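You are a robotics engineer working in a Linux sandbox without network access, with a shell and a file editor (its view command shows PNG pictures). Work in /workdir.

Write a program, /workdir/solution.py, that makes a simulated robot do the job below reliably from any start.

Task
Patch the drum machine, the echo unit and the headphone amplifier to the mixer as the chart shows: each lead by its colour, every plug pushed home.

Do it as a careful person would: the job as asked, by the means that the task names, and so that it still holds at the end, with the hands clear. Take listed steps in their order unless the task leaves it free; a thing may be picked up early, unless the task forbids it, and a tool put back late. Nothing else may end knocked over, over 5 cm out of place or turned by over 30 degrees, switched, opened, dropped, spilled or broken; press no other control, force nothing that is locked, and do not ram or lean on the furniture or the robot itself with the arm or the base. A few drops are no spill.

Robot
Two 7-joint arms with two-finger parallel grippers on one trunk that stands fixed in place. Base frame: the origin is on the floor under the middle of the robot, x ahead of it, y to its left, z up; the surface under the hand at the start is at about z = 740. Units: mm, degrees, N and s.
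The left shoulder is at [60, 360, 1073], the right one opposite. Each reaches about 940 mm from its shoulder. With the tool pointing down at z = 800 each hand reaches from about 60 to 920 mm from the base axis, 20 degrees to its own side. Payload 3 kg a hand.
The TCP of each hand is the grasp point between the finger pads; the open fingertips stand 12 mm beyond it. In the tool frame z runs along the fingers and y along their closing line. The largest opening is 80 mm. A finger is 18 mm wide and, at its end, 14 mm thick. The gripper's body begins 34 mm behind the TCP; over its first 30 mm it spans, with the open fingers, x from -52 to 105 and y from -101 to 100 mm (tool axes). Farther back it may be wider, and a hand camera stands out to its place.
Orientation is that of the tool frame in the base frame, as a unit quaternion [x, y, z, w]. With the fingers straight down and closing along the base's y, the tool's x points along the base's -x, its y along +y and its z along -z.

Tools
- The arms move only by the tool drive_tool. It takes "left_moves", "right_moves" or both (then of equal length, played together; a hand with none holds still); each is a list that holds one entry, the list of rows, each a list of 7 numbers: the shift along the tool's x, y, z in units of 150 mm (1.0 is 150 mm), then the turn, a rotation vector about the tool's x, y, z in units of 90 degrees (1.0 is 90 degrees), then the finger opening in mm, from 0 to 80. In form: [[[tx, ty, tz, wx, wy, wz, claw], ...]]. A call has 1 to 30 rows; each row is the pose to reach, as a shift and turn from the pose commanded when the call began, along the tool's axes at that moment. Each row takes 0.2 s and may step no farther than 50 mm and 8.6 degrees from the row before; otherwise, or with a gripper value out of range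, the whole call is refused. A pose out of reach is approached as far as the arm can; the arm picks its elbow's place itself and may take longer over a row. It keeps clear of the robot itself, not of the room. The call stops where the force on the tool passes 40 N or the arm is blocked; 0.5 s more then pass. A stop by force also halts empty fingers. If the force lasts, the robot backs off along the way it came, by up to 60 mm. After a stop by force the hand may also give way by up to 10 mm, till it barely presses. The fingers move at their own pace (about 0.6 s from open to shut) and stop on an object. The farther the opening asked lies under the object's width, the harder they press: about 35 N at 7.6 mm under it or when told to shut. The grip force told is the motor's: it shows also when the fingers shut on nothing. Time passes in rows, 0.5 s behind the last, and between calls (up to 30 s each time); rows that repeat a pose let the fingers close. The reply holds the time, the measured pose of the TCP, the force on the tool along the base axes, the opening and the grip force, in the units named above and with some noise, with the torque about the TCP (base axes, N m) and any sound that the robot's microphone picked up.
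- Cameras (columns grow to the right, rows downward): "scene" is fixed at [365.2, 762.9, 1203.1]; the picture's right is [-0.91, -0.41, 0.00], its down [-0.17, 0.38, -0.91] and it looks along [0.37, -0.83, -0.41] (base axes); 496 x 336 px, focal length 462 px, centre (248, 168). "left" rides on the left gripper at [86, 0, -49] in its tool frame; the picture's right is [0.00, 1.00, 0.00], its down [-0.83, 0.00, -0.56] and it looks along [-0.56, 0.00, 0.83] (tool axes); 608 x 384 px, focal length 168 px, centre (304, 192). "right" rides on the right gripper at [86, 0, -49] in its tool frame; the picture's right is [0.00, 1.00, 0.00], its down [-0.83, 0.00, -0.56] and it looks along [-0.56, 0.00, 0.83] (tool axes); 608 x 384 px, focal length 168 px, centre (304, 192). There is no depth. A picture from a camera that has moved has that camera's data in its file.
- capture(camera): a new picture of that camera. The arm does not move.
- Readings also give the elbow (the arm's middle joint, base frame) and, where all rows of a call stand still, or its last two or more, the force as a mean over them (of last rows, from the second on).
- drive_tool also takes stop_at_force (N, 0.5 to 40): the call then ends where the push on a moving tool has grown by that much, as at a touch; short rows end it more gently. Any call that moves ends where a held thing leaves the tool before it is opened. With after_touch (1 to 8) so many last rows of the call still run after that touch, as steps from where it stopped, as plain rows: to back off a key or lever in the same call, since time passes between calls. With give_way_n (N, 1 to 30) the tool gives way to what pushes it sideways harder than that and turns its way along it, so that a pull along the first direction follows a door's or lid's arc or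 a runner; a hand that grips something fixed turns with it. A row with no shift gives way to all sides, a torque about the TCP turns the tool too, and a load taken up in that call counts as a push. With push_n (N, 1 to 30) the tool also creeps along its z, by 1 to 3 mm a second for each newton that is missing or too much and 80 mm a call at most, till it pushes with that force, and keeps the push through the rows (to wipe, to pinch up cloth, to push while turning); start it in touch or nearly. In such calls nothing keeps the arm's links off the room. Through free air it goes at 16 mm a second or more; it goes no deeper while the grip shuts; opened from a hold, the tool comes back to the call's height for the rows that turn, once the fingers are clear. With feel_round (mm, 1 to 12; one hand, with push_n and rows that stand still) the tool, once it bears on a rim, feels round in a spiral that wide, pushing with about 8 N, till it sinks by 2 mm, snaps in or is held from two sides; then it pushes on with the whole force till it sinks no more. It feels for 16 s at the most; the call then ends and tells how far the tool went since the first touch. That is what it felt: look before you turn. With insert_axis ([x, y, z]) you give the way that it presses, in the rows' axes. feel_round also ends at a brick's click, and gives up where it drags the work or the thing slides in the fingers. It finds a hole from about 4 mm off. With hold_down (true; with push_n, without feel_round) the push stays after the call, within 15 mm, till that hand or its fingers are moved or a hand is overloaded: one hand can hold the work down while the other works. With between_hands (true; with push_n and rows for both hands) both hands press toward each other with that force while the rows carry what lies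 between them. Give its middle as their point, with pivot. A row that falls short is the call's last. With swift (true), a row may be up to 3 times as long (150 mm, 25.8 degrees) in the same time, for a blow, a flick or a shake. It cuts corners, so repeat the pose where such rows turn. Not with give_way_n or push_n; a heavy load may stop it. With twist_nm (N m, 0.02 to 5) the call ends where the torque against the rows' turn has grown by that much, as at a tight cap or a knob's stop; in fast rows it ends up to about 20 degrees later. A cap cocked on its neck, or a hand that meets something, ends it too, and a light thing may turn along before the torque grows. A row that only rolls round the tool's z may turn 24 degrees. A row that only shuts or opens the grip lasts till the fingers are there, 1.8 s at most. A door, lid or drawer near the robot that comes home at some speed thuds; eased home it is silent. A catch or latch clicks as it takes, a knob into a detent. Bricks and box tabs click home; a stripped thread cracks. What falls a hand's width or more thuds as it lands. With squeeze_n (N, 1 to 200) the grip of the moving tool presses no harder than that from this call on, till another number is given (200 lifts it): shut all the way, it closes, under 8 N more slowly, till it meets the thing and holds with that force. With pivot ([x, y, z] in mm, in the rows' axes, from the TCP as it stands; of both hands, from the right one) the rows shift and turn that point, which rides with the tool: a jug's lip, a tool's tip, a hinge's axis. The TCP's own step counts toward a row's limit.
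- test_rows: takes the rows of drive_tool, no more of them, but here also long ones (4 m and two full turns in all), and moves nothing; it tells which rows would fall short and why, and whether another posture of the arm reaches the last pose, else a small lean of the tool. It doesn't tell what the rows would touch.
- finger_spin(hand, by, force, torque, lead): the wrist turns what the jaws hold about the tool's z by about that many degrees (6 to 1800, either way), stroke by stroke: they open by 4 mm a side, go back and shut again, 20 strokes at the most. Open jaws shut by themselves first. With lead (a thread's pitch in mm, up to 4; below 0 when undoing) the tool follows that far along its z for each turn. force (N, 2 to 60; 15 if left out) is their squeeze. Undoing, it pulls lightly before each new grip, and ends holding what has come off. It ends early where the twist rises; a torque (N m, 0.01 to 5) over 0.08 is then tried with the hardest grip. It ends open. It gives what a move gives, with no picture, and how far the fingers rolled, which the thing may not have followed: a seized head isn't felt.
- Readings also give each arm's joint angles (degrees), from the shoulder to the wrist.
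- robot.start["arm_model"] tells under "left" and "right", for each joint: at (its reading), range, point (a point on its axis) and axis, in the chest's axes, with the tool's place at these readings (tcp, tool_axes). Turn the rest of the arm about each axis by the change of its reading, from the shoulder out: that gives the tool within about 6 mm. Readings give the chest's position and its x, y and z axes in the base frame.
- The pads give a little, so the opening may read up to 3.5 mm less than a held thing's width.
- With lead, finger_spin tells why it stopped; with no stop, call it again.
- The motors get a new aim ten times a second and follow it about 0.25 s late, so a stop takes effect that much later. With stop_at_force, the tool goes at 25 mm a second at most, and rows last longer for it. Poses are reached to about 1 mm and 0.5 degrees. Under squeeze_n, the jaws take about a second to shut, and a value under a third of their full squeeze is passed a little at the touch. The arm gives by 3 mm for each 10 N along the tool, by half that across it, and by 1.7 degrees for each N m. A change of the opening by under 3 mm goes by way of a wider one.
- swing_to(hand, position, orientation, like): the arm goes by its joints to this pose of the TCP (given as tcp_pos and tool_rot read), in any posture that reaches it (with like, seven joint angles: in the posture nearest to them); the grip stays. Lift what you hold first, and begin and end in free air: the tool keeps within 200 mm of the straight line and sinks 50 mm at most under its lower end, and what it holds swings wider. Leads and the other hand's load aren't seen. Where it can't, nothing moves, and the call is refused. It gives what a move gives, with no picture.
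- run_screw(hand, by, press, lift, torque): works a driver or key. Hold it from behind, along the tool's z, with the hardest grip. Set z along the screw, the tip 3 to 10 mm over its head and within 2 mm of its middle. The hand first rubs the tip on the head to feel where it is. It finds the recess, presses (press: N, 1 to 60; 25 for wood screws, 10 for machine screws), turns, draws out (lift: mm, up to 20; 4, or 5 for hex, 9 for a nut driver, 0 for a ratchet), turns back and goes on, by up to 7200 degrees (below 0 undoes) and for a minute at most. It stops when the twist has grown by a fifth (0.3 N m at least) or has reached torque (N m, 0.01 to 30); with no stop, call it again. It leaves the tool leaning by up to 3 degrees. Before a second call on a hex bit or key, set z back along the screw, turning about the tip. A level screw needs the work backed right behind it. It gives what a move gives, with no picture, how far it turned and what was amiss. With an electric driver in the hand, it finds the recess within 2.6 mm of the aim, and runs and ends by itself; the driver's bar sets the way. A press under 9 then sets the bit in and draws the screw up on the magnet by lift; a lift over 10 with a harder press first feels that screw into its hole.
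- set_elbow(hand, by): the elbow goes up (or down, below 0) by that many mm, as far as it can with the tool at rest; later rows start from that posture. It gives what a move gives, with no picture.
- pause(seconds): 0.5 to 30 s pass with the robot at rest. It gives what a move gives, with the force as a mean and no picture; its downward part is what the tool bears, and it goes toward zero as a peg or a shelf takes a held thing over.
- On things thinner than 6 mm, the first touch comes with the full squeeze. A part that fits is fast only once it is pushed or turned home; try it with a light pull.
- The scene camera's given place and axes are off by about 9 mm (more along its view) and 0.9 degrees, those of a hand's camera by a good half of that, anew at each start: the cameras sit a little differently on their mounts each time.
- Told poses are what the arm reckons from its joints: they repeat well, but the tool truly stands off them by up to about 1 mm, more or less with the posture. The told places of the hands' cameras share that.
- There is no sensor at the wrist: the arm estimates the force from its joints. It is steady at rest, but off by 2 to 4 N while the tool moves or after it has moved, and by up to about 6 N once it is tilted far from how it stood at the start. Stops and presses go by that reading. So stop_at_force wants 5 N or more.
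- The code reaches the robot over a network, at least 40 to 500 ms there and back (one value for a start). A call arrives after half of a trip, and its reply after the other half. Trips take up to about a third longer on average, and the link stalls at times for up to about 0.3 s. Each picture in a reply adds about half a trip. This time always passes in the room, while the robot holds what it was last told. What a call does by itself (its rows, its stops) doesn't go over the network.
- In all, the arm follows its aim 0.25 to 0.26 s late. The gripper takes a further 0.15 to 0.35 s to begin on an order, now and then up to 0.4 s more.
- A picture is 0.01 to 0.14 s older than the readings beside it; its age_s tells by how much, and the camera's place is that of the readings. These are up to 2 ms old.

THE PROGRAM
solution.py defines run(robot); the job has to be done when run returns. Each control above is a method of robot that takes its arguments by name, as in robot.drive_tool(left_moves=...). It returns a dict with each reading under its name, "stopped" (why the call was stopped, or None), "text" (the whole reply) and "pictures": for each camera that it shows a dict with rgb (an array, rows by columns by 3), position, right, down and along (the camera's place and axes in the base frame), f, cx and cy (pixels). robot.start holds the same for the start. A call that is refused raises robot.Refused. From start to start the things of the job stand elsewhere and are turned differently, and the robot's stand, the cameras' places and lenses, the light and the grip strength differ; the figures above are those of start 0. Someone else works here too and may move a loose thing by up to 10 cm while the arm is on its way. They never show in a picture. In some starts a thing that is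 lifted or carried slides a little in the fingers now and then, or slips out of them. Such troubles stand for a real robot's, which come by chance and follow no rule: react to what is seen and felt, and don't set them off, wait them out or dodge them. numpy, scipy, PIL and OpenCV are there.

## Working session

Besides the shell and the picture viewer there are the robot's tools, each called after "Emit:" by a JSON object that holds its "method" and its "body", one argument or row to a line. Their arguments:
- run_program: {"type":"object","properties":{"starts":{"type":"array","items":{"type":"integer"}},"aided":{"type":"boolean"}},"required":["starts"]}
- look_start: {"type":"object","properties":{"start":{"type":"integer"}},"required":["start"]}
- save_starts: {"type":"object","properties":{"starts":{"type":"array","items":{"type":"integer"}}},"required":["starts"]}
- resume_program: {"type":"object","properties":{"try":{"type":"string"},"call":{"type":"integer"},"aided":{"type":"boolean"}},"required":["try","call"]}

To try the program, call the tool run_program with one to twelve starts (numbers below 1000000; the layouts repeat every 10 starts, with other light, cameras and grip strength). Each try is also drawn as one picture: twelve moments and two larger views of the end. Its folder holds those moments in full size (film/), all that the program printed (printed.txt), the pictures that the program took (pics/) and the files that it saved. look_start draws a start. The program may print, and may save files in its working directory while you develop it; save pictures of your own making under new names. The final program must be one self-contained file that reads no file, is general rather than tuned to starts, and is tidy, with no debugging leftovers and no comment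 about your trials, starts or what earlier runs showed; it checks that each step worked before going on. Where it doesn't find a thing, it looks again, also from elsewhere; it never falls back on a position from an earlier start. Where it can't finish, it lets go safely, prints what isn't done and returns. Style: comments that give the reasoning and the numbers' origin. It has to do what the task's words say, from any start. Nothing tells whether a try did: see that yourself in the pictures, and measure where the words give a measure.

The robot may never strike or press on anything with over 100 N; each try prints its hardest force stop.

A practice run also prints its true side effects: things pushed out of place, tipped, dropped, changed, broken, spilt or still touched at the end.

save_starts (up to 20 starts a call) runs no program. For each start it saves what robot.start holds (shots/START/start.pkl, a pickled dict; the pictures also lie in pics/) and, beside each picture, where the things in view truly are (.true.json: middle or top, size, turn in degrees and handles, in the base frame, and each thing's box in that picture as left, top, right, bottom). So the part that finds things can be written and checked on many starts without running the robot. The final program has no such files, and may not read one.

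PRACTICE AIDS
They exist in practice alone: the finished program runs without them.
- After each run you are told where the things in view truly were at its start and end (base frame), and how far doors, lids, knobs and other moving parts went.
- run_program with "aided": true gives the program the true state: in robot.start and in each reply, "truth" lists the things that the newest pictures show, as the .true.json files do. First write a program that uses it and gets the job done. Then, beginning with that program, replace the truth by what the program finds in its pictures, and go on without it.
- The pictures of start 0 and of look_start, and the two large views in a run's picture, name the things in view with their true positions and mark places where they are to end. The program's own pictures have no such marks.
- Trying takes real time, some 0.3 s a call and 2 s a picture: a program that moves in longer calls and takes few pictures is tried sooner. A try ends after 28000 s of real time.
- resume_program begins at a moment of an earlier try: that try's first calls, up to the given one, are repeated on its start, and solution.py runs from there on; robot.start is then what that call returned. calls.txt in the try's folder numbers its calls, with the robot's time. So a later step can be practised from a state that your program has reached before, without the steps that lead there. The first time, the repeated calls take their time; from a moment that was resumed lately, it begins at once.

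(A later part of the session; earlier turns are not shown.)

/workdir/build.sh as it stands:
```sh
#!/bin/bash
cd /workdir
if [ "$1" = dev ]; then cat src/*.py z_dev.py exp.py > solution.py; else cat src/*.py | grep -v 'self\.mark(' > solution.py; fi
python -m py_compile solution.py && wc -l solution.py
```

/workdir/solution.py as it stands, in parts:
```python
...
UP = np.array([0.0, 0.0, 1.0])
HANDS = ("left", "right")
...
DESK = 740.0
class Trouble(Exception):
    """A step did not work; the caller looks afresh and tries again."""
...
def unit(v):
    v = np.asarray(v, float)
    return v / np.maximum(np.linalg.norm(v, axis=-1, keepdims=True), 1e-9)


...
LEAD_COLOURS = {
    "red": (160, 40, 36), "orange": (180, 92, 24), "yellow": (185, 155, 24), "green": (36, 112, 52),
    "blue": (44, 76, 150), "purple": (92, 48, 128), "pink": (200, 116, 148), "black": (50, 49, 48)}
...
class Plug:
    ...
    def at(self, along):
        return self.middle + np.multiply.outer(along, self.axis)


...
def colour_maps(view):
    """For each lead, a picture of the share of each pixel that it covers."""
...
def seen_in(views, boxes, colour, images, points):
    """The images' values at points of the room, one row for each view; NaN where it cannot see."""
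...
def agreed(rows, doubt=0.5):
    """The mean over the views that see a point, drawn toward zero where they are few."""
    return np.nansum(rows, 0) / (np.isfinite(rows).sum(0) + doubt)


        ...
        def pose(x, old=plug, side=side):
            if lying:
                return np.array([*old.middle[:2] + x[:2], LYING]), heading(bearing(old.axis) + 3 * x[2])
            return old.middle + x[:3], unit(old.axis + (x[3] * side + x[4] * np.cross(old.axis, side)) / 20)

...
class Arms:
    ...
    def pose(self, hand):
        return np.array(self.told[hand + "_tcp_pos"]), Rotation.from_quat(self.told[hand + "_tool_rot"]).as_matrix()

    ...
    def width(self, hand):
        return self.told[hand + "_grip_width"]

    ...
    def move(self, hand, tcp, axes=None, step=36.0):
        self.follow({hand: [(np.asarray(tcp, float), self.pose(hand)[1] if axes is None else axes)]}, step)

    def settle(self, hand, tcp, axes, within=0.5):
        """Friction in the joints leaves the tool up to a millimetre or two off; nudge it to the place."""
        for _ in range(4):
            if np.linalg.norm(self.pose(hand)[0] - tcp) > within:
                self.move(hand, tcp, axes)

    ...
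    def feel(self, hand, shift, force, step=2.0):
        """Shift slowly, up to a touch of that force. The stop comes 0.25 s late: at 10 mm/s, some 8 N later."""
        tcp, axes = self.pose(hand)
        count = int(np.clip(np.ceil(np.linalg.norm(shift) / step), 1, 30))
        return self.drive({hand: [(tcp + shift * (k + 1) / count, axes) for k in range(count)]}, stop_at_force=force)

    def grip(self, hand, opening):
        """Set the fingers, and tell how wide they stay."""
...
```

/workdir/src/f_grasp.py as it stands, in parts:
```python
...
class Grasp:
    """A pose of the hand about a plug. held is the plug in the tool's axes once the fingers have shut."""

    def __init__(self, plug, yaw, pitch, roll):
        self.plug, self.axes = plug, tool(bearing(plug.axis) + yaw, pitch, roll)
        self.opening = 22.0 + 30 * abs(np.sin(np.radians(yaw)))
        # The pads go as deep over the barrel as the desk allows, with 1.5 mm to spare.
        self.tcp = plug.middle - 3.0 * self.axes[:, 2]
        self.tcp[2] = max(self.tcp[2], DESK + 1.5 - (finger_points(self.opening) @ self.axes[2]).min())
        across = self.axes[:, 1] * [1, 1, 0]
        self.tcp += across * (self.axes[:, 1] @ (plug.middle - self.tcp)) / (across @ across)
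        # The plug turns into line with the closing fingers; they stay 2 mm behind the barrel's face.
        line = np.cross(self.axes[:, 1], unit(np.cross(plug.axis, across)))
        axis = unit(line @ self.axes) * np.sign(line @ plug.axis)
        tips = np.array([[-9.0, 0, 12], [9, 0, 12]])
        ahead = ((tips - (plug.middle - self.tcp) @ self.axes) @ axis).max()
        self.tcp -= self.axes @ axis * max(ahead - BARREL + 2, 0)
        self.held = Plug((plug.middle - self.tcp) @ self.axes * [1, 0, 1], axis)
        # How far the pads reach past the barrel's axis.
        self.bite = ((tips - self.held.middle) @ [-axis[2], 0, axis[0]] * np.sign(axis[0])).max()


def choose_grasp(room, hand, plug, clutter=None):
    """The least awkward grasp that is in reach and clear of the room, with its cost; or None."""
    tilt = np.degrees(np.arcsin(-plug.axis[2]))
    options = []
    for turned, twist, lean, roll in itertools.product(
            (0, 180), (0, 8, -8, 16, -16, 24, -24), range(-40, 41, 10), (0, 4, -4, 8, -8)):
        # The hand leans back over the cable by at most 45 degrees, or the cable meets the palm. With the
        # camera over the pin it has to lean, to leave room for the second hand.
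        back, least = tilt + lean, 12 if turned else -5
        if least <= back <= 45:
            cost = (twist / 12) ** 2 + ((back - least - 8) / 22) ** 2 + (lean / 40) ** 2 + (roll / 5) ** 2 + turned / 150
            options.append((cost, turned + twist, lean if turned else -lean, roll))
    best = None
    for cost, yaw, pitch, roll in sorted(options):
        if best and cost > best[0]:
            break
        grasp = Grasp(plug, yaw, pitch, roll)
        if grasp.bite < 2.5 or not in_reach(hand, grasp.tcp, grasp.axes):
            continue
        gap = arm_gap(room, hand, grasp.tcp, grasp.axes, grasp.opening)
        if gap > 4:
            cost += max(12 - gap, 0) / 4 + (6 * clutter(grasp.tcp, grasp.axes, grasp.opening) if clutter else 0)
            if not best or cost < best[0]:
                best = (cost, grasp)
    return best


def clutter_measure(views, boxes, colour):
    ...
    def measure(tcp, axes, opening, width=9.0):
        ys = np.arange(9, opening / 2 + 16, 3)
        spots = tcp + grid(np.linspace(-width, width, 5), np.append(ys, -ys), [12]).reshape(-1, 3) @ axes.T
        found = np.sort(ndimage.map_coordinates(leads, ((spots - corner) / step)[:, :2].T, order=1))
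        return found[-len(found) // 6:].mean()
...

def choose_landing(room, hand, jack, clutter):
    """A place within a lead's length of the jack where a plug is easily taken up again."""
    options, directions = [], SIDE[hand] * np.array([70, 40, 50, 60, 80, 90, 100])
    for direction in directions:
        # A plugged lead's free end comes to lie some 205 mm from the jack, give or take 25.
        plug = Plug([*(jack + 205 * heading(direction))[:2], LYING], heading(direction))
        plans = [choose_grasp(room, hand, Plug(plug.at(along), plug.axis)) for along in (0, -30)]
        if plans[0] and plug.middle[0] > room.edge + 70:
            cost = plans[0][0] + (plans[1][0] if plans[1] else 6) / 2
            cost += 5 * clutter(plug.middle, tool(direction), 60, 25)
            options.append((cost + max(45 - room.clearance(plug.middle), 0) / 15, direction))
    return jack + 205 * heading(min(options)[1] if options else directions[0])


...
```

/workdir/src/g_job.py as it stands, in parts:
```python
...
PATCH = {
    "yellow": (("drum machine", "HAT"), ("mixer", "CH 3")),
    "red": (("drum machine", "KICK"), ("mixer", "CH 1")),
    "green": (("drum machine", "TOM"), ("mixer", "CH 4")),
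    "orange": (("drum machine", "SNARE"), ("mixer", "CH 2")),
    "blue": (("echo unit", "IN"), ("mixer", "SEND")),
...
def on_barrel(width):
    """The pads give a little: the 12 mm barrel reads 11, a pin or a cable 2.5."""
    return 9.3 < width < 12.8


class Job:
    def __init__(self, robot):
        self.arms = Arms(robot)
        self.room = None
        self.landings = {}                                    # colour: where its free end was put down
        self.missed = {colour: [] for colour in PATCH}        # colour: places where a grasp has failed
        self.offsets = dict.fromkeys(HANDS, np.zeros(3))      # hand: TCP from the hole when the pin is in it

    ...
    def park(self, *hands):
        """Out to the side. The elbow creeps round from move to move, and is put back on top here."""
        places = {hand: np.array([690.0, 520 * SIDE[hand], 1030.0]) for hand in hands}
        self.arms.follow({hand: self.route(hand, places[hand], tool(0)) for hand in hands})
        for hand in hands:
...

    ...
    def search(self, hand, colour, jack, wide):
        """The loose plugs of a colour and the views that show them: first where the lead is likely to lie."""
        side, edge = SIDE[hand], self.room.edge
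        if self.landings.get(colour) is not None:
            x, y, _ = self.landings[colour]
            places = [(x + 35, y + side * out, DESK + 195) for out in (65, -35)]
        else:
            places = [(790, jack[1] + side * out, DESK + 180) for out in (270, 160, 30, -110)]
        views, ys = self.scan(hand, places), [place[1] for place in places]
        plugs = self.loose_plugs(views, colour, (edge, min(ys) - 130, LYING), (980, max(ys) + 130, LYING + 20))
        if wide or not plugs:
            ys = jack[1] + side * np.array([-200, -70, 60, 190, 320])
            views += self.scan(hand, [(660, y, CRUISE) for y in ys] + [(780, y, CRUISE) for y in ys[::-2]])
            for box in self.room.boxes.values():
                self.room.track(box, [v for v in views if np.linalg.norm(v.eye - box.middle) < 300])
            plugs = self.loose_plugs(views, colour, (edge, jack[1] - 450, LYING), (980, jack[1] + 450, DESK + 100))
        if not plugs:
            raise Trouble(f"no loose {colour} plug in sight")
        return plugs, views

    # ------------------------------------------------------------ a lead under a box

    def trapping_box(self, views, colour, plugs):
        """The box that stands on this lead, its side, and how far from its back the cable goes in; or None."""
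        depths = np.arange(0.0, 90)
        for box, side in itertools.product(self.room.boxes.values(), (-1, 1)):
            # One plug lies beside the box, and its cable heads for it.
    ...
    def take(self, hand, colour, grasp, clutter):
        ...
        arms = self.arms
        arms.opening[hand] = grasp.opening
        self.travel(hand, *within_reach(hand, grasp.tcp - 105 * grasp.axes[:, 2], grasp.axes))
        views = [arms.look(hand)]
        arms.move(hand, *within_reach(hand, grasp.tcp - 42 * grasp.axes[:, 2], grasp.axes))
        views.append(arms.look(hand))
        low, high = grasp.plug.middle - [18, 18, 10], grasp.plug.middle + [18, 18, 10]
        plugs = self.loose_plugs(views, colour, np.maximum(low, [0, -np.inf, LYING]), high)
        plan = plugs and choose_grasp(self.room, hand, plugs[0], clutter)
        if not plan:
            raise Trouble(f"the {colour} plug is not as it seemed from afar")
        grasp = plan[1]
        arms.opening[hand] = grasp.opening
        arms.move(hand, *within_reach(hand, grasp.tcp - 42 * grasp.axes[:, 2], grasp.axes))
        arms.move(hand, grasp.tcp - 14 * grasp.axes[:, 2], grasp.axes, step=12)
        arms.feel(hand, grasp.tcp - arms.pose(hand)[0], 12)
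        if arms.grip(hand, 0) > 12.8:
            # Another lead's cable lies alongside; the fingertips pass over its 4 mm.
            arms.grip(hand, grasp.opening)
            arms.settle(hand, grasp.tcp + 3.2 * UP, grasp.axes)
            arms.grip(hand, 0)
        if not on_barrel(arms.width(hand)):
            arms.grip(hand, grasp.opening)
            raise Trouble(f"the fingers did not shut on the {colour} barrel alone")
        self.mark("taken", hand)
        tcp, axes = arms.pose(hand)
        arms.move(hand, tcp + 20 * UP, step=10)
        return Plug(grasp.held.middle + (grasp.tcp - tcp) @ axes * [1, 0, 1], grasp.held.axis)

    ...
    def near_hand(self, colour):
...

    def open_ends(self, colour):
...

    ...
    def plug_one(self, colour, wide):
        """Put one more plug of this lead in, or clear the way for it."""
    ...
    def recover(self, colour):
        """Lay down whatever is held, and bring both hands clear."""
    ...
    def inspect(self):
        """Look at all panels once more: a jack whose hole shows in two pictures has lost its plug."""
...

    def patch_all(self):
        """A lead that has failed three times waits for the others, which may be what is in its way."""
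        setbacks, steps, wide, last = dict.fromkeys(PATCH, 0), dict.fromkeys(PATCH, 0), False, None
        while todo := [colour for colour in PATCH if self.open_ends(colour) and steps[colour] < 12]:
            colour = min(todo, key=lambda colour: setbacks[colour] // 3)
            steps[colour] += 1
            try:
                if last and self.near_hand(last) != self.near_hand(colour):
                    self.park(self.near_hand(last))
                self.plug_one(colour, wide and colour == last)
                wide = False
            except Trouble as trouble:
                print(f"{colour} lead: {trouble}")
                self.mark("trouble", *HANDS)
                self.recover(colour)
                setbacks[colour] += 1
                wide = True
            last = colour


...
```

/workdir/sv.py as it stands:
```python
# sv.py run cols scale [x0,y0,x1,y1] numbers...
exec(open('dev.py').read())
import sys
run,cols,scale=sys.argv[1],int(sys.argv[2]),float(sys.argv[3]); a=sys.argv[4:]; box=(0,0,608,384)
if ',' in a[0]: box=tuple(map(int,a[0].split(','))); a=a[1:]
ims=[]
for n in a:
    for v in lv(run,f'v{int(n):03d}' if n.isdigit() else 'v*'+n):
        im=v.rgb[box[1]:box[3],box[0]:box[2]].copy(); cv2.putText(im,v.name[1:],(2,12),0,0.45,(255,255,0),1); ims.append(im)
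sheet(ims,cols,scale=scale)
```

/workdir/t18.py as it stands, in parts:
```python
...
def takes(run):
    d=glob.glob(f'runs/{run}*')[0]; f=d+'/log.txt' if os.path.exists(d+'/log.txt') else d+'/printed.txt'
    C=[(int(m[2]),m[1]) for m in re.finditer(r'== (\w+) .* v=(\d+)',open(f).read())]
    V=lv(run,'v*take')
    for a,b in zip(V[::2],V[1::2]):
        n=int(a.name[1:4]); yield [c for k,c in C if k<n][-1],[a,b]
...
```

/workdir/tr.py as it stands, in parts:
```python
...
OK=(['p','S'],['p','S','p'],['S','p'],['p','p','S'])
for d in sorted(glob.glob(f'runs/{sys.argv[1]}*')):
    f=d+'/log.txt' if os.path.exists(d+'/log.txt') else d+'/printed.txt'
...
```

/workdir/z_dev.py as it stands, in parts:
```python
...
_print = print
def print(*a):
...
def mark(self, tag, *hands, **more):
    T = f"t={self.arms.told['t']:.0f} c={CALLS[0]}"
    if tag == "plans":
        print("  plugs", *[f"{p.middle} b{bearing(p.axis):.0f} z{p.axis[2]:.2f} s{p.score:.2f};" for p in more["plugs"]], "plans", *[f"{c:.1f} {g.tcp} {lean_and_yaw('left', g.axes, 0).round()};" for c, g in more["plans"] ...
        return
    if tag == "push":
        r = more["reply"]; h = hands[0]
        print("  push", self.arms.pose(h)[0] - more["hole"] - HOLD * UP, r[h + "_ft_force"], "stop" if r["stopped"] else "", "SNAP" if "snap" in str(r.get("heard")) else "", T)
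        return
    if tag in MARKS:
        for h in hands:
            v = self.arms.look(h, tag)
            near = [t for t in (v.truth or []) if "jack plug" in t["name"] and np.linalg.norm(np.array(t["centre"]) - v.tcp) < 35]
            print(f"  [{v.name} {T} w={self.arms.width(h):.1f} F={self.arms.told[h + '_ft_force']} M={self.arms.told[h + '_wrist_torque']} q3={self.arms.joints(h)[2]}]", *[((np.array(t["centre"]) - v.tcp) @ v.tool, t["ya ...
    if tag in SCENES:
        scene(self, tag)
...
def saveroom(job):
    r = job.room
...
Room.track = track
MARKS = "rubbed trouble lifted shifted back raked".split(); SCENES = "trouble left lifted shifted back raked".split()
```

View /workdir/v/a.png

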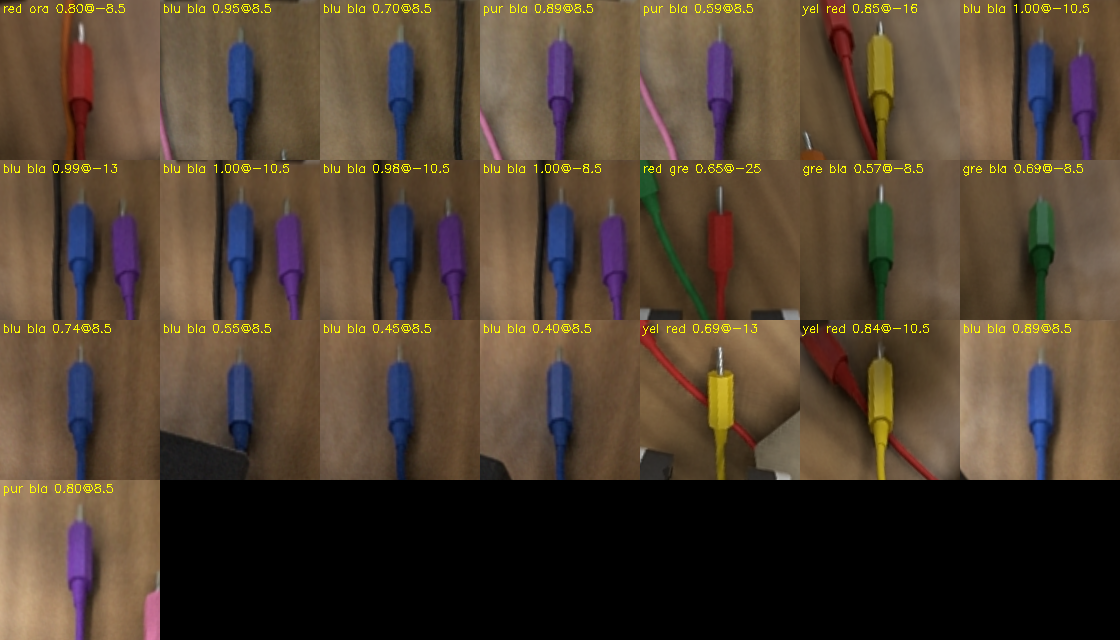

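```bash
cd /workdir; python - <<'E'
s=open('src/f_grasp.py').read()
s=s.replace("def __init__(self, plug, yaw, pitch, roll):","def __init__(self, plug, yaw, pitch, roll, spare):")
s=s.replace("as the desk allows, with 1.5 mm to spare.","as the desk allows, with some to spare.").replace("DESK + 1.5 - (finger_points","DESK + spare - (finger_points")
s=s.replace("def choose_grasp(room, hand, plug, clutter=None):","def choose_grasp(room, hand, plug, clutter=None, spare=1.5):")
s=s.replace("grasp = Grasp(plug, yaw, pitch, roll)","grasp = Grasp(plug, yaw, pitch, roll, spare)").replace("if grasp.bite < 2.5 or","if grasp.bite < min(2.5, 5.6 - spare) or")
s=s.replace("ys = np.arange(9, opening / 2 + 16, 3)","ys = np.arange(9, opening / 2 + 16, 2)")
s=s.replace('''def choose_landing(''','''def crowded(views, boxes, colour, plug):
    """Whether close views show another lead where the fingers close. The plug's own shadow passes for black."""
    for other in set(LEAD_COLOURS) - {colour}:
        outs = np.arange(11.5 if other == "black" else 8.5, 24, 2)
        spots = plug.at(np.linspace(-9, 9, 4))[:, None] + np.multiply.outer([*outs, *-outs], unit(np.cross(UP, plug.axis)))
        spots[..., 2] = DESK + 3
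        shown = agreed(seen_in(views, boxes, None, [colour_maps(v)[other] for v in views], spots), 0.01)
        if np.sort(shown, 0)[-2:].mean(0).max() > 0.5:
            return True
    return False


def choose_landing(''')
open('src/f_grasp.py','w').write(s)
s=open('src/g_job.py').read()
s=s.replace('''        plan = plugs and choose_grasp(self.room, hand, plugs[0], clutter)
        if not plan:
            raise Trouble(f"the {colour} plug is not as it seemed from afar")
        grasp = plan[1]
''','''        if not plugs:
            raise Trouble(f"the {colour} plug is not where it seemed from afar")
        # Fingertips that stay 4.7 mm up pass over another lead's cable, and still have the barrel's flank.
        spares = (4.7, 1.5) if crowded(views, self.room.boxes, colour, plugs[0]) else (1.5,)
        plan = next(filter(None, (choose_grasp(self.room, hand, plugs[0], clutter, spare) for spare in spares)), None)
        self.mark("note", "spares", spares, plugs[0].middle, plugs[0].score, plan and plan[1].tcp)
        if not plan:
            raise Trouble(f"the {colour} plug lies less handily than it seemed from afar")
        grasp = plan[1]
''')
s=s.replace('''        arms.move(hand, grasp.tcp - 14 * grasp.axes[:, 2], grasp.axes, step=12)
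        arms.feel(hand, grasp.tcp - arms.pose(hand)[0], 12)
        if arms.grip(hand, 0) > 12.8:
            # Another lead's cable lies alongside; the fingertips pass over its 4 mm.
            arms.grip(hand, grasp.opening)
            arms.settle(hand, grasp.tcp + 3.2 * UP, grasp.axes)
            arms.grip(hand, 0)
        if not on_barrel(arms.width(hand)):
            arms.grip(hand, grasp.opening)
            raise Trouble(f"the fingers did not shut on the {colour} barrel alone")
''','''        arms.move(hand, grasp.tcp - 14 * grasp.axes[:, 2], grasp.axes, step=12)
        arms.feel(hand, grasp.tcp - arms.pose(hand)[0], 12)
        if np.linalg.norm(arms.pose(hand)[0] - grasp.tcp) > 5:
            raise Trouble(f"the fingers came down on something beside the {colour} plug")
        if len(spares) > 1:
            arms.settle(hand, grasp.tcp, grasp.axes)
        if not on_barrel(arms.grip(hand, 0)):
            self.mark("note", "width", arms.width(hand))
            arms.grip(hand, grasp.opening)
            raise Trouble(f"the fingers did not shut on the {colour} barrel alone")
''')
i=s.index('    def patch_all')
s=s[:i]+'''    def patch_all(self, most_steps):
        """A lead that has failed three times waits for the others, which may be what is in its way."""
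        setbacks, steps, wide, last = dict.fromkeys(PATCH, 0), dict.fromkeys(PATCH, 0), False, None
        while todo := [colour for colour in PATCH if self.open_ends(colour) and steps[colour] < most_steps]:
            colour = min(todo, key=lambda colour: setbacks[colour] // 3)
            steps[colour] += 1
            try:
                if last and self.near_hand(last) != self.near_hand(colour):
                    self.park(self.near_hand(last))
                self.plug_one(colour, wide and colour == last)
                wide = False
            except Trouble as trouble:
                print(f"{colour} lead: {trouble}")
                self.mark("trouble", *HANDS)
                self.recover(colour)
                setbacks[colour] += 1
                wide = True
            last = colour


def run(robot):
    job = Job(robot)
    try:
        for shift in ((0, 0, 0), (-25, 45, 25), (-25, -45, 25)):
            try:
                job.survey(shift)
                break
            except Trouble as trouble:
                print(f"Looking over the desk: {trouble}")
        job.park(*HANDS)
        if job.room is None:
            print("Not done: the boxes were not found, so no lead is patched.")
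            return
        for most_steps in (9, 5):
            job.patch_all(most_steps)
            job.park(*HANDS)
            job.inspect()
            if not any(map(job.open_ends, PATCH)):
                print("All eight leads are patched.")
                return
    except Trouble as trouble:
        print(f"The arms were held up: {trouble}")
    for colour in PATCH:
        for box, label in job.open_ends(colour) if job.room else PATCH[colour]:
            print(f"Not done: the {colour} lead is not in {label} of the {box}.")
'''
open('src/g_job.py','w').write(s)
s=open('z_dev.py').read()
s=s.replace('''    if tag == "push":''','''    if tag == "note":
        return print("  note", *hands)
    if tag == "push":''')
s+='''_survey = Job.survey
def survey(self, shift):
    _survey(self, shift); saveroom(self)
Job.survey = survey
_run = run
def run(robot):
    try:
        _run(robot)
    finally:
        _print(open("log.txt").read().splitlines()[-1][:100])
'''
s=s.replace('SCENES = "trouble left lifted shifted back raked"','SCENES = "trouble"').replace('MARKS = "rubbed trouble lifted shifted back raked"','MARKS = "trouble lifted"').replace('    if tag in MARKS:','    if tag == "rubbed": print("  rubbed", T)\n    if tag in MARKS:')
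open('z_dev.py','w').write(s)
E
: > exp.py; ./build.sh dev; python -m pyflakes solution.py 2>/dev/null | head
```

```text
1518 solution.py
```

Emit:
{"method": "run_program", "body": {
  "starts": [10,11,12,13,14,15,16,17,18,19],
  "aided": false
}}

```text
start 10: the program ran to its end; ended at 3928 s after 1991 calls; force stops 0; side effects: none; picture: runs/017_start10/film.png
truly, at the start (base frame, mm): red patch lead middle [716.0, 115.0, 743.0]; red jack plug middle [669.0, 277.0, 747.0], turned 109.0 degrees; red jack plug middle [763.0, -48.0, 746.0], turned -1.0 degrees; orange patch lead middle [800.0, 170.0, 743.0]; orange jack plug middle [803.0, 338.0, 746.0], turned 178.0 degrees; orange jack plug middle [797.0, 1.0, 746.0], turned 0.0 degrees; yellow patch lead middle [871.0, 89.0, 745.0]; yellow jack plug middle [928.0, 249.0, 746.0], turned 165.0 degrees; yellow jack plug middle [811.0, -69.0, 746.0], turned -19.0 degrees; green patch lead middle [870.0, 126.0, 743.0]; green jack plug middle [871.0, 293.0, 746.0], turned -21.0 degrees; green jack plug middle [860.0, -39.0, 746.0], turned -47.0 degrees; blue patch lead middle [767.0, -347.0, 744.0]; blue jack plug middle [749.0, -179.0, 746.0], turned -178.0 degrees; blue jack plug middle [783.0, -515.0, 746.0], turned -6.0 degrees; purple patch lead middle [766.0, -368.0, 743.0]
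truly, at the end (base frame, mm): red patch lead middle [843.0, 109.0, 743.0]; red jack plug middle [831.0, 270.0, 746.0], turned 33.0 degrees; orange patch lead middle [822.0, 171.0, 785.0]; orange jack plug middle [751.0, 138.0, 796.0], turned -96.0 degrees; orange jack plug middle [908.0, 235.0, 748.0], turned 70.0 degrees; yellow patch lead middle [816.0, 203.0, 798.0]; yellow jack plug middle [789.0, 92.0, 797.0], turned -99.0 degrees; yellow jack plug middle [867.0, 297.0, 749.0], turned 67.0 degrees; green patch lead middle [748.0, 52.0, 830.0]; green jack plug middle [746.0, 96.0, 797.0], turned 84.0 degrees; green jack plug middle [724.0, -20.0, 806.0], turned 128.0 degrees; blue patch lead middle [757.0, -202.0, 842.0]; blue jack plug middle [728.0, -124.0, 808.0], turned 64.0 degrees; blue jack plug middle [707.0, -292.0, 796.0], turned -94.0 degrees; purple patch lead middle [714.0, -197.0, 828.0]; purple jack plug middle [688.0, -108.0, 805.0], turned 24.0 degrees
Not done: the orange lead is not in CH 2 of the mixer.

start 11: the program ran to its end; ended at 1644 s after 901 calls; force stops 0; side effects: none; picture: runs/017_start11/film.png
truly, at the start (base frame, mm): red patch lead middle [708.0, 91.0, 743.0]; red jack plug middle [673.0, 257.0, 747.0], turned 104.0 degrees; red jack plug middle [742.0, -74.0, 746.0], turned 22.0 degrees; orange patch lead middle [751.0, 181.0, 743.0]; orange jack plug middle [721.0, 347.0, 746.0], turned -171.0 degrees; orange jack plug middle [781.0, 15.0, 746.0], turned 30.0 degrees; yellow patch lead middle [791.0, 172.0, 743.0]; yellow jack plug middle [759.0, 337.0, 746.0], turned -170.0 degrees; yellow jack plug middle [823.0, 6.0, 746.0], turned 12.0 degrees; green patch lead middle [870.0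, 151.0, 743.0]; green jack plug middle [878.0, 320.0, 746.0], turned -179.0 degrees; green jack plug middle [862.0, -18.0, 746.0], turned 177.0 degrees; blue patch lead middle [757.0, -365.0, 743.0]; blue jack plug middle [749.0, -197.0, 746.0], turned 2.0 degrees; blue jack plug middle [765.0, -534.0, 746.0], turned -19.0 degrees; purple patch lead middle [805.0, -344.0, 743.0]
truly, at the end (base frame, mm): red patch lead middle [736.0, 37.0, 853.0]; red jack plug middle [694.0, 105.0, 796.0], turned -90.0 degrees; red jack plug middle [685.0, -5.0, 801.0], turned 136.0 degrees; orange patch lead middle [693.0, 37.0, 853.0]; orange jack plug middle [651.0, 104.0, 796.0], turned -88.0 degrees; orange jack plug middle [642.0, -5.0, 801.0], turned 136.0 degrees; yellow patch lead middle [735.0, -6.0, 859.0]; yellow jack plug middle [694.0, 63.0, 796.0], turned -88.0 degrees; yellow jack plug middle [685.0, -50.0, 801.0], turned 135.0 degrees; green patch lead middle [647.0, 40.0, 836.0]; green jack plug middle [651.0, 62.0, 796.0], turned 91.0 degrees; green jack plug middle [642.0, -50.0, 801.0], turned -133.0 degrees; blue patch lead middle [733.0, -204.0, 839.0]; blue jack plug middle [685.0, -145.0, 801.0], turned 89.0 degrees; blue jack plug middle [692.0, -288.0, 796.0], turned -89.0 degrees; purple patch lead middle [683.0, -208.0, 812.0]
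All eight leads are patched.

start 12: the program ran to its end; ended at 3051 s after 1442 calls; force stops 2, the hardest at 45 N; side effects: none; picture: runs/017_start12/film.png
truly, at the start (base frame, mm): red patch lead middle [742.0, 176.0, 743.0]; red jack plug middle [732.0, 345.0, 746.0], turned 164.0 degrees; red jack plug middle [753.0, 7.0, 746.0], turned 5.0 degrees; orange patch lead middle [783.0, 195.0, 743.0]; orange jack plug middle [771.0, 364.0, 746.0], turned -177.0 degrees; orange jack plug middle [795.0, 27.0, 746.0], turned 5.0 degrees; yellow patch lead middle [825.0, 225.0, 743.0]; yellow jack plug middle [824.0, 394.0, 746.0], turned 180.0 degrees; yellow jack plug middle [827.0, 56.0, 746.0], turned 1.0 degrees; green patch lead middle [868.0, 207.0, 743.0]; green jack plug middle [878.0, 376.0, 746.0], turned 180.0 degrees; green jack plug middle [857.0, 39.0, 746.0], turned 176.0 degrees; blue patch lead middle [745.0, -238.0, 743.0]; blue jack plug middle [743.0, -69.0, 746.0], turned 0.0 degrees; blue jack plug middle [746.0, -407.0, 746.0], turned -21.0 degrees; purple patch lead middle [776.0, -307.0, 743.0]
truly, at the end (base frame, mm): red patch lead middle [732.0, 115.0, 844.0]; red jack plug middle [694.0, 166.0, 796.0], turned -96.0 degrees; red jack plug middle [694.0, 36.0, 801.0], turned -89.0 degrees; orange patch lead middle [696.0, 93.0, 852.0]; orange jack plug middle [651.0, 170.0, 796.0], turned -96.0 degrees; orange jack plug middle [651.0, 38.0, 801.0], turned 133.0 degrees; yellow patch lead middle [728.0, 44.0, 816.0]; yellow jack plug middle [690.0, 124.0, 796.0], turned -97.0 degrees; yellow jack plug middle [691.0, -9.0, 801.0], turned 133.0 degrees; green patch lead middle [693.0, 51.0, 845.0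]; green jack plug middle [647.0, 128.0, 796.0], turned -95.0 degrees; green jack plug middle [648.0, -7.0, 801.0], turned 133.0 degrees; blue patch lead middle [738.0, -165.0, 845.0]; blue jack plug middle [698.0, -248.0, 796.0], turned 102.0 degrees; blue jack plug middle [687.0, -104.0, 801.0], turned -125.0 degrees; purple patch lead middle [688.0, -155.0, 809.0]
Not done: the black lead is not in RIGHT of the mixer.

start 13: the program ran to its end; ended at 3520 s after 1954 calls; force stops 3, the hardest at 47 N; side effects: none; picture: runs/017_start13/film.png
truly, at the start (base frame, mm): red patch lead middle [729.0, 273.0, 743.0]; red jack plug middle [704.0, 440.0, 746.0], turned 8.0 degrees; red jack plug middle [753.0, 106.0, 746.0], turned 179.0 degrees; orange patch lead middle [787.0, 228.0, 743.0]; orange jack plug middle [780.0, 397.0, 746.0], turned -178.0 degrees; orange jack plug middle [795.0, 59.0, 746.0], turned 4.0 degrees; yellow patch lead middle [825.0, 245.0, 743.0]; yellow jack plug middle [822.0, 414.0, 746.0], turned -180.0 degrees; yellow jack plug middle [828.0, 76.0, 746.0], turned 2.0 degrees; green patch lead middle [890.0, 248.0, 743.0]; green jack plug middle [909.0, 416.0, 746.0], turned 177.0 degrees; green jack plug middle [871.0, 80.0, 746.0], turned 173.0 degrees; blue patch lead middle [753.0, -259.0, 743.0]; blue jack plug middle [761.0, -91.0, 746.0], turned -3.0 degrees; blue jack plug middle [746.0, -428.0, 746.0], turned -24.0 degrees; purple patch lead middle [778.0, -185.0, 743.0]
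truly, at the end (base frame, mm): red patch lead middle [751.0, 158.0, 849.0]; red jack plug middle [696.0, 209.0, 796.0], turned -89.0 degrees; red jack plug middle [719.0, 87.0, 801.0], turned -151.0 degrees; orange patch lead middle [716.0, 139.0, 825.0]; orange jack plug middle [653.0, 208.0, 796.0], turned -88.0 degrees; orange jack plug middle [677.0, 76.0, 801.0], turned 105.0 degrees; yellow patch lead middle [757.0, 98.0, 828.0]; yellow jack plug middle [697.0, 167.0, 796.0], turned -91.0 degrees; yellow jack plug middle [731.0, 44.0, 801.0], turned 152.0 degrees; green patch lead middle [683.0, 131.0, 829.0]; green jack plug middle [654.0, 167.0, 796.0], turned 90.0 degrees; green jack plug middle [689.0, 32.0, 801.0], turned -118.0 degrees; blue patch lead middle [796.0, -89.0, 804.0]; blue jack plug middle [756.0, -47.0, 802.0], turned 56.0 degrees; blue jack plug middle [742.0, -174.0, 797.0], turned -70.0 degrees; purple patch lead middle [786.0, -232.0, 789.0]
Not done: the purple lead is not in RETURN of the mixer.

start 14: the program ran to its end; ended at 1946 s after 1022 calls; force stops 0; side effects: none; picture: runs/017_start14/film.png
truly, at the start (base frame, mm): red patch lead middle [758.0, 233.0, 743.0]; red jack plug middle [756.0, 402.0, 746.0], turned 179.0 degrees; red jack plug middle [761.0, 64.0, 746.0], turned 179.0 degrees; orange patch lead middle [796.0, 239.0, 743.0]; orange jack plug middle [796.0, 408.0, 746.0], turned 179.0 degrees; orange jack plug middle [796.0, 70.0, 746.0], turned 1.0 degrees; yellow patch lead middle [836.0, 221.0, 743.0]; yellow jack plug middle [842.0, 390.0, 746.0], turned 178.0 degrees; yellow jack plug middle [831.0, 52.0, 746.0], turned -1.0 degrees; green patch lead middle [901.0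, 194.0, 743.0]; green jack plug middle [931.0, 360.0, 746.0], turned 173.0 degrees; green jack plug middle [872.0, 27.0, 746.0], turned 170.0 degrees; blue patch lead middle [758.0, -248.0, 744.0]; blue jack plug middle [764.0, -79.0, 746.0], turned 167.0 degrees; blue jack plug middle [762.0, -417.0, 746.0], turned -72.0 degrees; purple patch lead middle [790.0, -187.0, 743.0]
truly, at the end (base frame, mm): red patch lead middle [746.0, 133.0, 835.0]; red jack plug middle [710.0, 217.0, 796.0], turned -91.0 degrees; red jack plug middle [696.0, 90.0, 801.0], turned 86.0 degrees; orange patch lead middle [703.0, 144.0, 860.0]; orange jack plug middle [667.0, 219.0, 796.0], turned -92.0 degrees; orange jack plug middle [653.0, 93.0, 801.0], turned 132.0 degrees; yellow patch lead middle [749.0, 92.0, 828.0]; yellow jack plug middle [708.0, 175.0, 796.0], turned -96.0 degrees; yellow jack plug middle [692.0, 45.0, 801.0], turned 132.0 degrees; green patch lead middle [699.0, 125.0, 857.0]; green jack plug middle [665.0, 177.0, 796.0], turned 87.0 degrees; green jack plug middle [649.0, 48.0, 801.0], turned 41.0 degrees; blue patch lead middle [727.0, -116.0, 848.0]; blue jack plug middle [684.0, -50.0, 801.0], turned 40.0 degrees; blue jack plug middle [678.0, -187.0, 796.0], turned -90.0 degrees; purple patch lead middle [677.0, -112.0, 812.0]
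All eight leads are patched.

start 15: the program ran to its end; ended at 1803 s after 965 calls; force stops 0; side effects: none; picture: runs/017_start15/film.png
truly, at the start (base frame, mm): red patch lead middle [747.0, 113.0, 743.0]; red jack plug middle [740.0, 282.0, 746.0], turned -179.0 degrees; red jack plug middle [755.0, -55.0, 746.0], turned -179.0 degrees; orange patch lead middle [782.0, 63.0, 743.0]; orange jack plug middle [779.0, 232.0, 746.0], turned -180.0 degrees; orange jack plug middle [785.0, -106.0, 746.0], turned 2.0 degrees; yellow patch lead middle [828.0, 120.0, 743.0]; yellow jack plug middle [822.0, 289.0, 746.0], turned -179.0 degrees; yellow jack plug middle [835.0, -49.0, 746.0], turned 3.0 degrees; green patch lead middle [877.0, 42.0, 743.0]; green jack plug middle [913.0, 207.0, 746.0], turned 171.0 degrees; green jack plug middle [841.0, -123.0, 746.0], turned 167.0 degrees; blue patch lead middle [742.0, -374.0, 743.0]; blue jack plug middle [758.0, -205.0, 746.0], turned -6.0 degrees; blue jack plug middle [726.0, -542.0, 746.0], turned -27.0 degrees; purple patch lead middle [823.0, -275.0, 745.0]
truly, at the end (base frame, mm): red patch lead middle [747.0, 9.0, 844.0]; red jack plug middle [689.0, 75.0, 796.0], turned -91.0 degrees; red jack plug middle [735.0, -83.0, 801.0], turned -86.0 degrees; orange patch lead middle [711.0, -3.0, 847.0]; orange jack plug middle [645.0, 76.0, 796.0], turned -91.0 degrees; orange jack plug middle [692.0, -83.0, 801.0], turned 137.0 degrees; yellow patch lead middle [744.0, -33.0, 847.0]; yellow jack plug middle [687.0, 33.0, 796.0], turned -92.0 degrees; yellow jack plug middle [735.0, -128.0, 801.0], turned -44.0 degrees; green patch lead middle [710.0, -44.0, 846.0]; green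 jack plug middle [644.0, 34.0, 796.0], turned -91.0 degrees; green jack plug middle [692.0, -128.0, 801.0], turned 138.0 degrees; blue patch lead middle [846.0, -277.0, 851.0]; blue jack plug middle [736.0, -223.0, 802.0], turned 81.0 degrees; blue jack plug middle [902.0, -347.0, 797.0], turned -77.0 degrees; purple patch lead middle [794.0, -268.0, 819.0]
All eight leads are patched.

start 16: the program ran to its end; ended at 2387 s after 1271 calls; force stops 2, the hardest at 40 N; side effects: none; picture: runs/017_start16/film.png
truly, at the start (base frame, mm): red patch lead middle [765.0, 168.0, 743.0]; red jack plug middle [765.0, 337.0, 746.0], turned 178.0 degrees; red jack plug middle [766.0, -1.0, 746.0], turned 178.0 degrees; orange patch lead middle [783.0, 88.0, 743.0]; orange jack plug middle [792.0, 257.0, 746.0], turned 176.0 degrees; orange jack plug middle [773.0, -80.0, 746.0], turned -2.0 degrees; yellow patch lead middle [812.0, 189.0, 743.0]; yellow jack plug middle [807.0, 358.0, 746.0], turned -179.0 degrees; yellow jack plug middle [816.0, 20.0, 746.0], turned 3.0 degrees; green patch lead middle [874.0, 150.0, 743.0]; green jack plug middle [874.0, 319.0, 746.0], turned -177.0 degrees; green jack plug middle [873.0, -19.0, 746.0], turned 179.0 degrees; blue patch lead middle [770.0, -332.0, 744.0]; blue jack plug middle [769.0, -163.0, 746.0], turned 26.0 degrees; blue jack plug middle [777.0, -501.0, 746.0], turned -86.0 degrees; purple patch lead middle [799.0, -326.0, 743.0]
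truly, at the end (base frame, mm): red patch lead middle [738.0, 65.0, 831.0]; red jack plug middle [699.0, 112.0, 796.0], turned -99.0 degrees; red jack plug middle [697.0, -7.0, 801.0], turned -85.0 degrees; orange patch lead middle [704.0, 44.0, 840.0]; orange jack plug middle [656.0, 118.0, 796.0], turned -98.0 degrees; orange jack plug middle [654.0, -8.0, 801.0], turned 94.0 degrees; yellow patch lead middle [745.0, 5.0, 837.0]; yellow jack plug middle [692.0, 70.0, 796.0], turned -94.0 degrees; yellow jack plug middle [698.0, -52.0, 801.0], turned 150.0 degrees; green patch lead middle [697.0, -2.0, 834.0]; green jack plug middle [650.0, 76.0, 796.0], turned -97.0 degrees; green jack plug middle [655.0, -53.0, 801.0], turned 135.0 degrees; blue patch lead middle [732.0, -219.0, 840.0]; blue jack plug middle [700.0, -147.0, 801.0], turned 17.0 degrees; blue jack plug middle [679.0, -284.0, 796.0], turned -72.0 degrees; purple patch lead middle [684.0, -217.0, 810.0]
All eight leads are patched.

start 17: the program ran to its end; ended at 2282 s after 1255 calls; force stops 2, the hardest at 41 N; side effects: none; picture: runs/017_start17/film.png
truly, at the start (base frame, mm): red patch lead middle [738.0, 54.0, 743.0]; red jack plug middle [725.0, 222.0, 746.0], turned -177.0 degrees; red jack plug middle [752.0, -115.0, 746.0], turned -177.0 degrees; orange patch lead middle [791.0, 71.0, 744.0]; orange jack plug middle [811.0, 237.0, 746.0], turned -126.0 degrees; orange jack plug middle [795.0, -97.0, 746.0], turned -3.0 degrees; yellow patch lead middle [846.0, 72.0, 743.0]; yellow jack plug middle [848.0, 240.0, 746.0], turned 179.0 degrees; yellow jack plug middle [845.0, -98.0, 746.0], turned 1.0 degrees; green patch lead middle [791.0, 141.0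, 743.0]; green jack plug middle [770.0, 308.0, 746.0], turned -54.0 degrees; green jack plug middle [817.0, -25.0, 746.0], turned -148.0 degrees; blue patch lead middle [728.0, -418.0, 743.0]; blue jack plug middle [720.0, -587.0, 746.0], turned -24.0 degrees; purple patch lead middle [787.0, -401.0, 743.0]; purple jack plug middle [801.0, -233.0, 746.0], turned 12.0 degrees
truly, at the end (base frame, mm): red patch lead middle [731.0, 10.0, 859.0]; red jack plug middle [691.0, 62.0, 796.0], turned 18.0 degrees; red jack plug middle [685.0, -55.0, 801.0], turned 60.0 degrees; orange patch lead middle [697.0, 3.0, 817.0]; orange jack plug middle [648.0, 59.0, 796.0], turned -132.0 degrees; orange jack plug middle [642.0, -55.0, 801.0], turned -179.0 degrees; yellow patch lead middle [735.0, -37.0, 821.0]; yellow jack plug middle [693.0, 20.0, 796.0], turned -84.0 degrees; yellow jack plug middle [685.0, -100.0, 801.0], turned 149.0 degrees; green patch lead middle [679.0, -21.0, 836.0]; green jack plug middle [650.0, 17.0, 796.0], turned -86.0 degrees; green jack plug middle [642.0, -100.0, 801.0], turned -43.0 degrees; blue patch lead middle [728.0, -256.0, 827.0]; blue jack plug middle [685.0, -195.0, 801.0], turned 89.0 degrees; blue jack plug middle [685.0, -340.0, 796.0], turned -89.0 degrees; purple patch lead middle [685.0, -261.0, 818.0]
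All eight leads are patched.

start 18: the program ran to its end; ended at 3016 s after 1422 calls; force stops 1, the hardest at 47 N; side effects: none; picture: runs/017_start18/film.png
truly, at the start (base frame, mm): red patch lead middle [730.0, 147.0, 743.0]; red jack plug middle [717.0, 316.0, 746.0], turned -166.0 degrees; red jack plug middle [742.0, -21.0, 746.0], turned 6.0 degrees; orange patch lead middle [807.0, 110.0, 744.0]; orange jack plug middle [804.0, 279.0, 746.0], turned -89.0 degrees; orange jack plug middle [811.0, -59.0, 746.0], turned -165.0 degrees; yellow patch lead middle [808.0, 192.0, 743.0]; yellow jack plug middle [785.0, 360.0, 746.0], turned -171.0 degrees; yellow jack plug middle [831.0, 25.0, 746.0], turned -41.0 degrees; green patch lead middle [855.0, 102.0, 743.0]; green jack plug middle [855.0, 271.0, 746.0], turned -177.0 degrees; green jack plug middle [855.0, -67.0, 746.0], turned 180.0 degrees; blue patch lead middle [746.0, -341.0, 743.0]; blue jack plug middle [763.0, -173.0, 746.0], turned -6.0 degrees; blue jack plug middle [728.0, -509.0, 746.0], turned -28.0 degrees; purple patch lead middle [793.0, -382.0, 743.0]
truly, at the end (base frame, mm): red patch lead middle [733.0, 48.0, 837.0]; red jack plug middle [683.0, 112.0, 796.0], turned -141.0 degrees; red jack plug middle [685.0, -5.0, 802.0], turned 150.0 degrees; orange patch lead middle [683.0, 38.0, 828.0]; orange jack plug middle [640.0, 116.0, 796.0], turned -95.0 degrees; orange jack plug middle [642.0, -5.0, 801.0], turned 136.0 degrees; yellow patch lead middle [730.0, 4.0, 835.0]; yellow jack plug middle [679.0, 71.0, 796.0], turned -92.0 degrees; yellow jack plug middle [685.0, -50.0, 801.0], turned 107.0 degrees; green patch lead middle [680.0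, 0.0, 815.0]; green jack plug middle [636.0, 75.0, 796.0], turned -97.0 degrees; green jack plug middle [642.0, -50.0, 801.0], turned 135.0 degrees; blue patch lead middle [746.0, -197.0, 820.0]; blue jack plug middle [685.0, -145.0, 802.0], turned 46.0 degrees; blue jack plug middle [717.0, -281.0, 796.0], turned -89.0 degrees; purple patch lead middle [702.0, -218.0, 836.0]
All eight leads are patched.

start 19: the program ran to its end; ended at 4268 s after 2060 calls; force stops 1, the hardest at 272 N; side effects: none; picture: runs/017_start19/film.png
truly, at the start (base frame, mm): red patch lead middle [733.0, 137.0, 743.0]; red jack plug middle [733.0, 306.0, 746.0], turned 178.0 degrees; red jack plug middle [734.0, -32.0, 746.0], turned 179.0 degrees; orange patch lead middle [774.0, 55.0, 743.0]; orange jack plug middle [794.0, 222.0, 746.0], turned 172.0 degrees; orange jack plug middle [753.0, -113.0, 746.0], turned -6.0 degrees; yellow patch lead middle [825.0, 96.0, 743.0]; yellow jack plug middle [837.0, 265.0, 746.0], turned 175.0 degrees; yellow jack plug middle [812.0, -72.0, 746.0], turned -3.0 degrees; green patch lead middle [884.0, 35.0, 743.0]; green jack plug middle [881.0, 204.0, 746.0], turned -176.0 degrees; green jack plug middle [887.0, -134.0, 746.0], turned -179.0 degrees; blue patch lead middle [746.0, -383.0, 743.0]; blue jack plug middle [750.0, -214.0, 746.0], turned -2.0 degrees; blue jack plug middle [741.0, -552.0, 746.0], turned -23.0 degrees; purple patch lead middle [788.0, -436.0, 743.0]
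truly, at the end (base frame, mm): red patch lead middle [753.0, -73.0, 850.0]; red jack plug middle [695.0, 29.0, 796.0], turned -88.0 degrees; red jack plug middle [772.0, -192.0, 801.0], turned -10.0 degrees; orange patch lead middle [711.0, -67.0, 862.0]; orange jack plug middle [653.0, 26.0, 797.0], turned -133.0 degrees; orange jack plug middle [730.0, -182.0, 801.0], turned -105.0 degrees; yellow patch lead middle [788.0, -38.0, 782.0]; yellow jack plug middle [698.0, -13.0, 796.0], turned -88.0 degrees; yellow jack plug middle [869.0, -151.0, 746.0], turned 20.0 degrees; green patch lead middle [708.0, -117.0, 843.0]; green jack plug middle [655.0, -16.0, 796.0], turned 95.0 degrees; green jack plug middle [719.0, -225.0, 801.0], turned 178.0 degrees; blue patch lead middle [763.0, -406.0, 832.0]; blue jack plug middle [739.0, -328.0, 801.0], turned -134.0 degrees; blue jack plug middle [691.0, -437.0, 796.0], turned -95.0 degrees; purple patch lead middle [715.0, -383.0, 812.0]
Not done: the black lead is not in RIGHT of the mixer.
```

```bash
cd /workdir; python tr.py 017 7 | cut -c1-170
```

```text
runs/017_start10 clean: 7
    yel>HAT c25 v16 rake
    yel>HAT c41 v20 rake
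    yel>HAT c58 v24 rake
    yel>HAT c75 v28 rake
    yel>HAT c92 v32 the fingers did not shut on the yellow barrel alone
    yel>HAT c122 v40 track track rake
    yel>HAT c154 v52 ! thud 355.1 174 the plug slipped out
runs/017_start11 clean: 15
    red>KICK c128 v30 free_lead
    bla>RIGHT c788 v128 the black plug is not where it seemed from afar
    bla>RIGHT c805 v134 rake
    bla>RIGHT c832 v144 p S p All eight leads are patched.
runs/017_start12 clean: 12
    red>KICK c119 v30 track p S p
    gre>TOM c218 v44 the green plug is not where it seemed from afar
    gre>TOM c238 v52 rake
    blu>IN c471 v92 the fingers came down on something beside the blue plug
    blu>IN c493 v100 rake
    blu>IN c525 v112 rake
    blu>IN c541 v116 rake
runs/017_start13 clean: 12
    red>KICK c121 v30 track p p S
    red>CH 1 c172 v38 the fingers came down on something beside the red plug
    red>CH 1 c190 v44 rake
    red>CH 1 c218 v54 the fingers came down on something beside the red plug
    red>CH 1 c238 v60 rake
    red>CH 1 c266 v70 the fingers came down on something beside the red plug
    blu>SEND c550 v112 stopped in row 2 (right hand): the force on the tool passed its limit at 47
runs/017_start14 clean: 15
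    yel>CH 3 c77 v24 the yellow plug is not where it seemed from afar
    yel>CH 3 c92 v30 rake
    yel>CH 3 c122 v40 the fingers came down on something beside the yellow plug
    yel>CH 3 c145 v46 rake
    gre>TOM c326 v76 the green plug lies where the hand cannot get at it
    bla>RIGHT c914 v168 the black plug is not where it seemed from afar
    bla>RIGHT c931 v174 rake
runs/017_start15 clean: 15
    gre>TOM c224 v44 rake
    gre>TOM c240 v48 rake
    bla>RIGHT c747 v122 the second hand missed the pin
    bla>RIGHT c785 v130 track rake
    bla>RIGHT c883 v158 p S All eight leads are patched.
runs/017_start16 clean: 14
    yel>CH 3 c79 v24 rake
    yel>CH 3 c90 v26 rake
    yel>CH 3 c101 v28 rake
    yel>CH 3 c112 v30 rake
    yel>CH 3 c123 v32 rake
    yel>CH 3 c134 v34 rake
    yel>CH 3 c145 v36 rake
runs/017_start17 clean: 12
    yel>CH 3 c78 v24 the yellow plug is not where it seemed from afar
    yel>CH 3 c93 v30 rake
    yel>CH 3 c121 v40 rake
    yel>CH 3 c133 v42 the fingers came down on something beside the yellow plug
    yel>CH 3 c153 v48 rake
    yel>CH 3 c180 v58 the fingers came down on something beside the yellow plug
    red>KICK c198 v64 the fingers came down on something beside the red plug
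runs/017_start18 clean: 14
    yel>CH 3 c76 v24 the yellow plug is not where it seemed from afar
    yel>CH 3 c91 v30 rake
    yel>CH 3 c118 v40 the fingers came down on something beside the yellow plug
    yel>CH 3 c137 v46 rake
    yel>CH 3 c165 v56 the fingers came down on something beside the yellow plug
    red>CH 1 c241 v70 the fingers came down on something beside the red plug
    red>CH 1 c259 v76 rake
runs/017_start19 clean: 8
    yel>CH 3 c76 v24 the second hand missed the pin
    yel>CH 3 c112 v30 track the fingers came down on something beside the yellow plug
    yel>CH 3 c146 v44 rake
    yel>CH 3 c174 v54 the fingers came down on something beside the yellow plug
    red>CH 1 c248 v68 track p p track p S p
    gre>TOM c322 v76 rake
    gre>CH 4 c392 v88 track p S p
```

```bash
cd /workdir; cat > seg.py <<'E'
# seg.py run fromcall tocall [width]
import sys,glob,re
d=glob.glob(f'runs/{sys.argv[1]}*')[0]; on=False; w=int(sys.argv[4]) if len(sys.argv)>4 else 190
for l in open(d+'/log.txt'):
    m=re.match(r'==.* c=(\d+)',l)
    if m: on=int(sys.argv[2])<=int(m[1])<=int(sys.argv[3])
    if on and not l.startswith('  swing') and '_trouble' not in l: print(re.sub(r' +',' ',l.rstrip())[:w])
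E
python seg.py 017_start18 25 137; python sv.py 017_start18 3 0.6 25 26 27 28 43 44
```

```text
== yellow HAT wide=False t=42 c=25 v=16
 plugs [785.1 357.4 746. ] b98 z0.00 s0.96; [830.2 29. 746. ] b-82 z0.00 s0.95; plans 0.7 [785.1 357.4 753.5] [ 0. -0. 0. 98.]; 4.4 [828.9 30.7 757.6] [-18. -10. 0. -73.]; t=53 c=33
 note spares (1.5,) [784.2 357.4 746. ] 0.9623405885323865 [784.2 357.4 753.5]
 aim left ('drum machine', 'HAT') [714.5 272.6 785.5]
 push [-0.7 -1.1 5.4] [-1.2, -2.3, -0.9] stop t=142 c=71
 push [-1.2 -0.5 0.1] [-0.4, -0.2, 1.5] stop SNAP t=150 c=72
 push [-1.1 -0.6 0.1] [0.5, -0.4, 1.1] stop t=152 c=73
== yellow CH 3 wide=False t=158 c=76 v=24
 plugs [706.2 249.5 746. ] b125 z0.00 s0.95; [763.1 126.3 746. ] b-77 z0.00 s0.60; plans 7.7 [763.7 126.5 755.2] [ -1. 4. 0. -77.]; t=164 c=80
yellow lead: the yellow plug is not where it seemed from afar
== yellow CH 3 wide=True t=186 c=91 v=30
 plugs [706.3 249. 746. ] b125 z0.00 s0.94; plans t=218 c=111
 rake left [array([695.2, 236.2, 755.6]), array([742. , 269.6, 754. ])]
== yellow CH 3 wide=False t=244 c=118 v=40
 plugs [747.5 292.6 746. ] b104 z0.00 s0.94; [764. 144.2 746. ] b-87 z0.00 s0.61; [766. 114.3 746. ] b96 z0.00 s0.60; plans 6.7 [747.5 292.6 753.5] [ 0. -0. 0. 96.]; 7.4 [764.7 144.2 755.2] 
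 note spares (4.7, 1.5) [746.3 293.8 746. ] 0.9351028541903328 [746.3 293.8 756.7]
yellow lead: the fingers came down on something beside the yellow plug
== yellow CH 3 wide=True t=279 c=137 v=46
 plugs [747.5 292.1 746. ] b103 z0.00 s0.93; plans t=311 c=157
 rake left [array([766.9, 292.5, 754. ]), array([732.8, 284.6, 754. ])]
```

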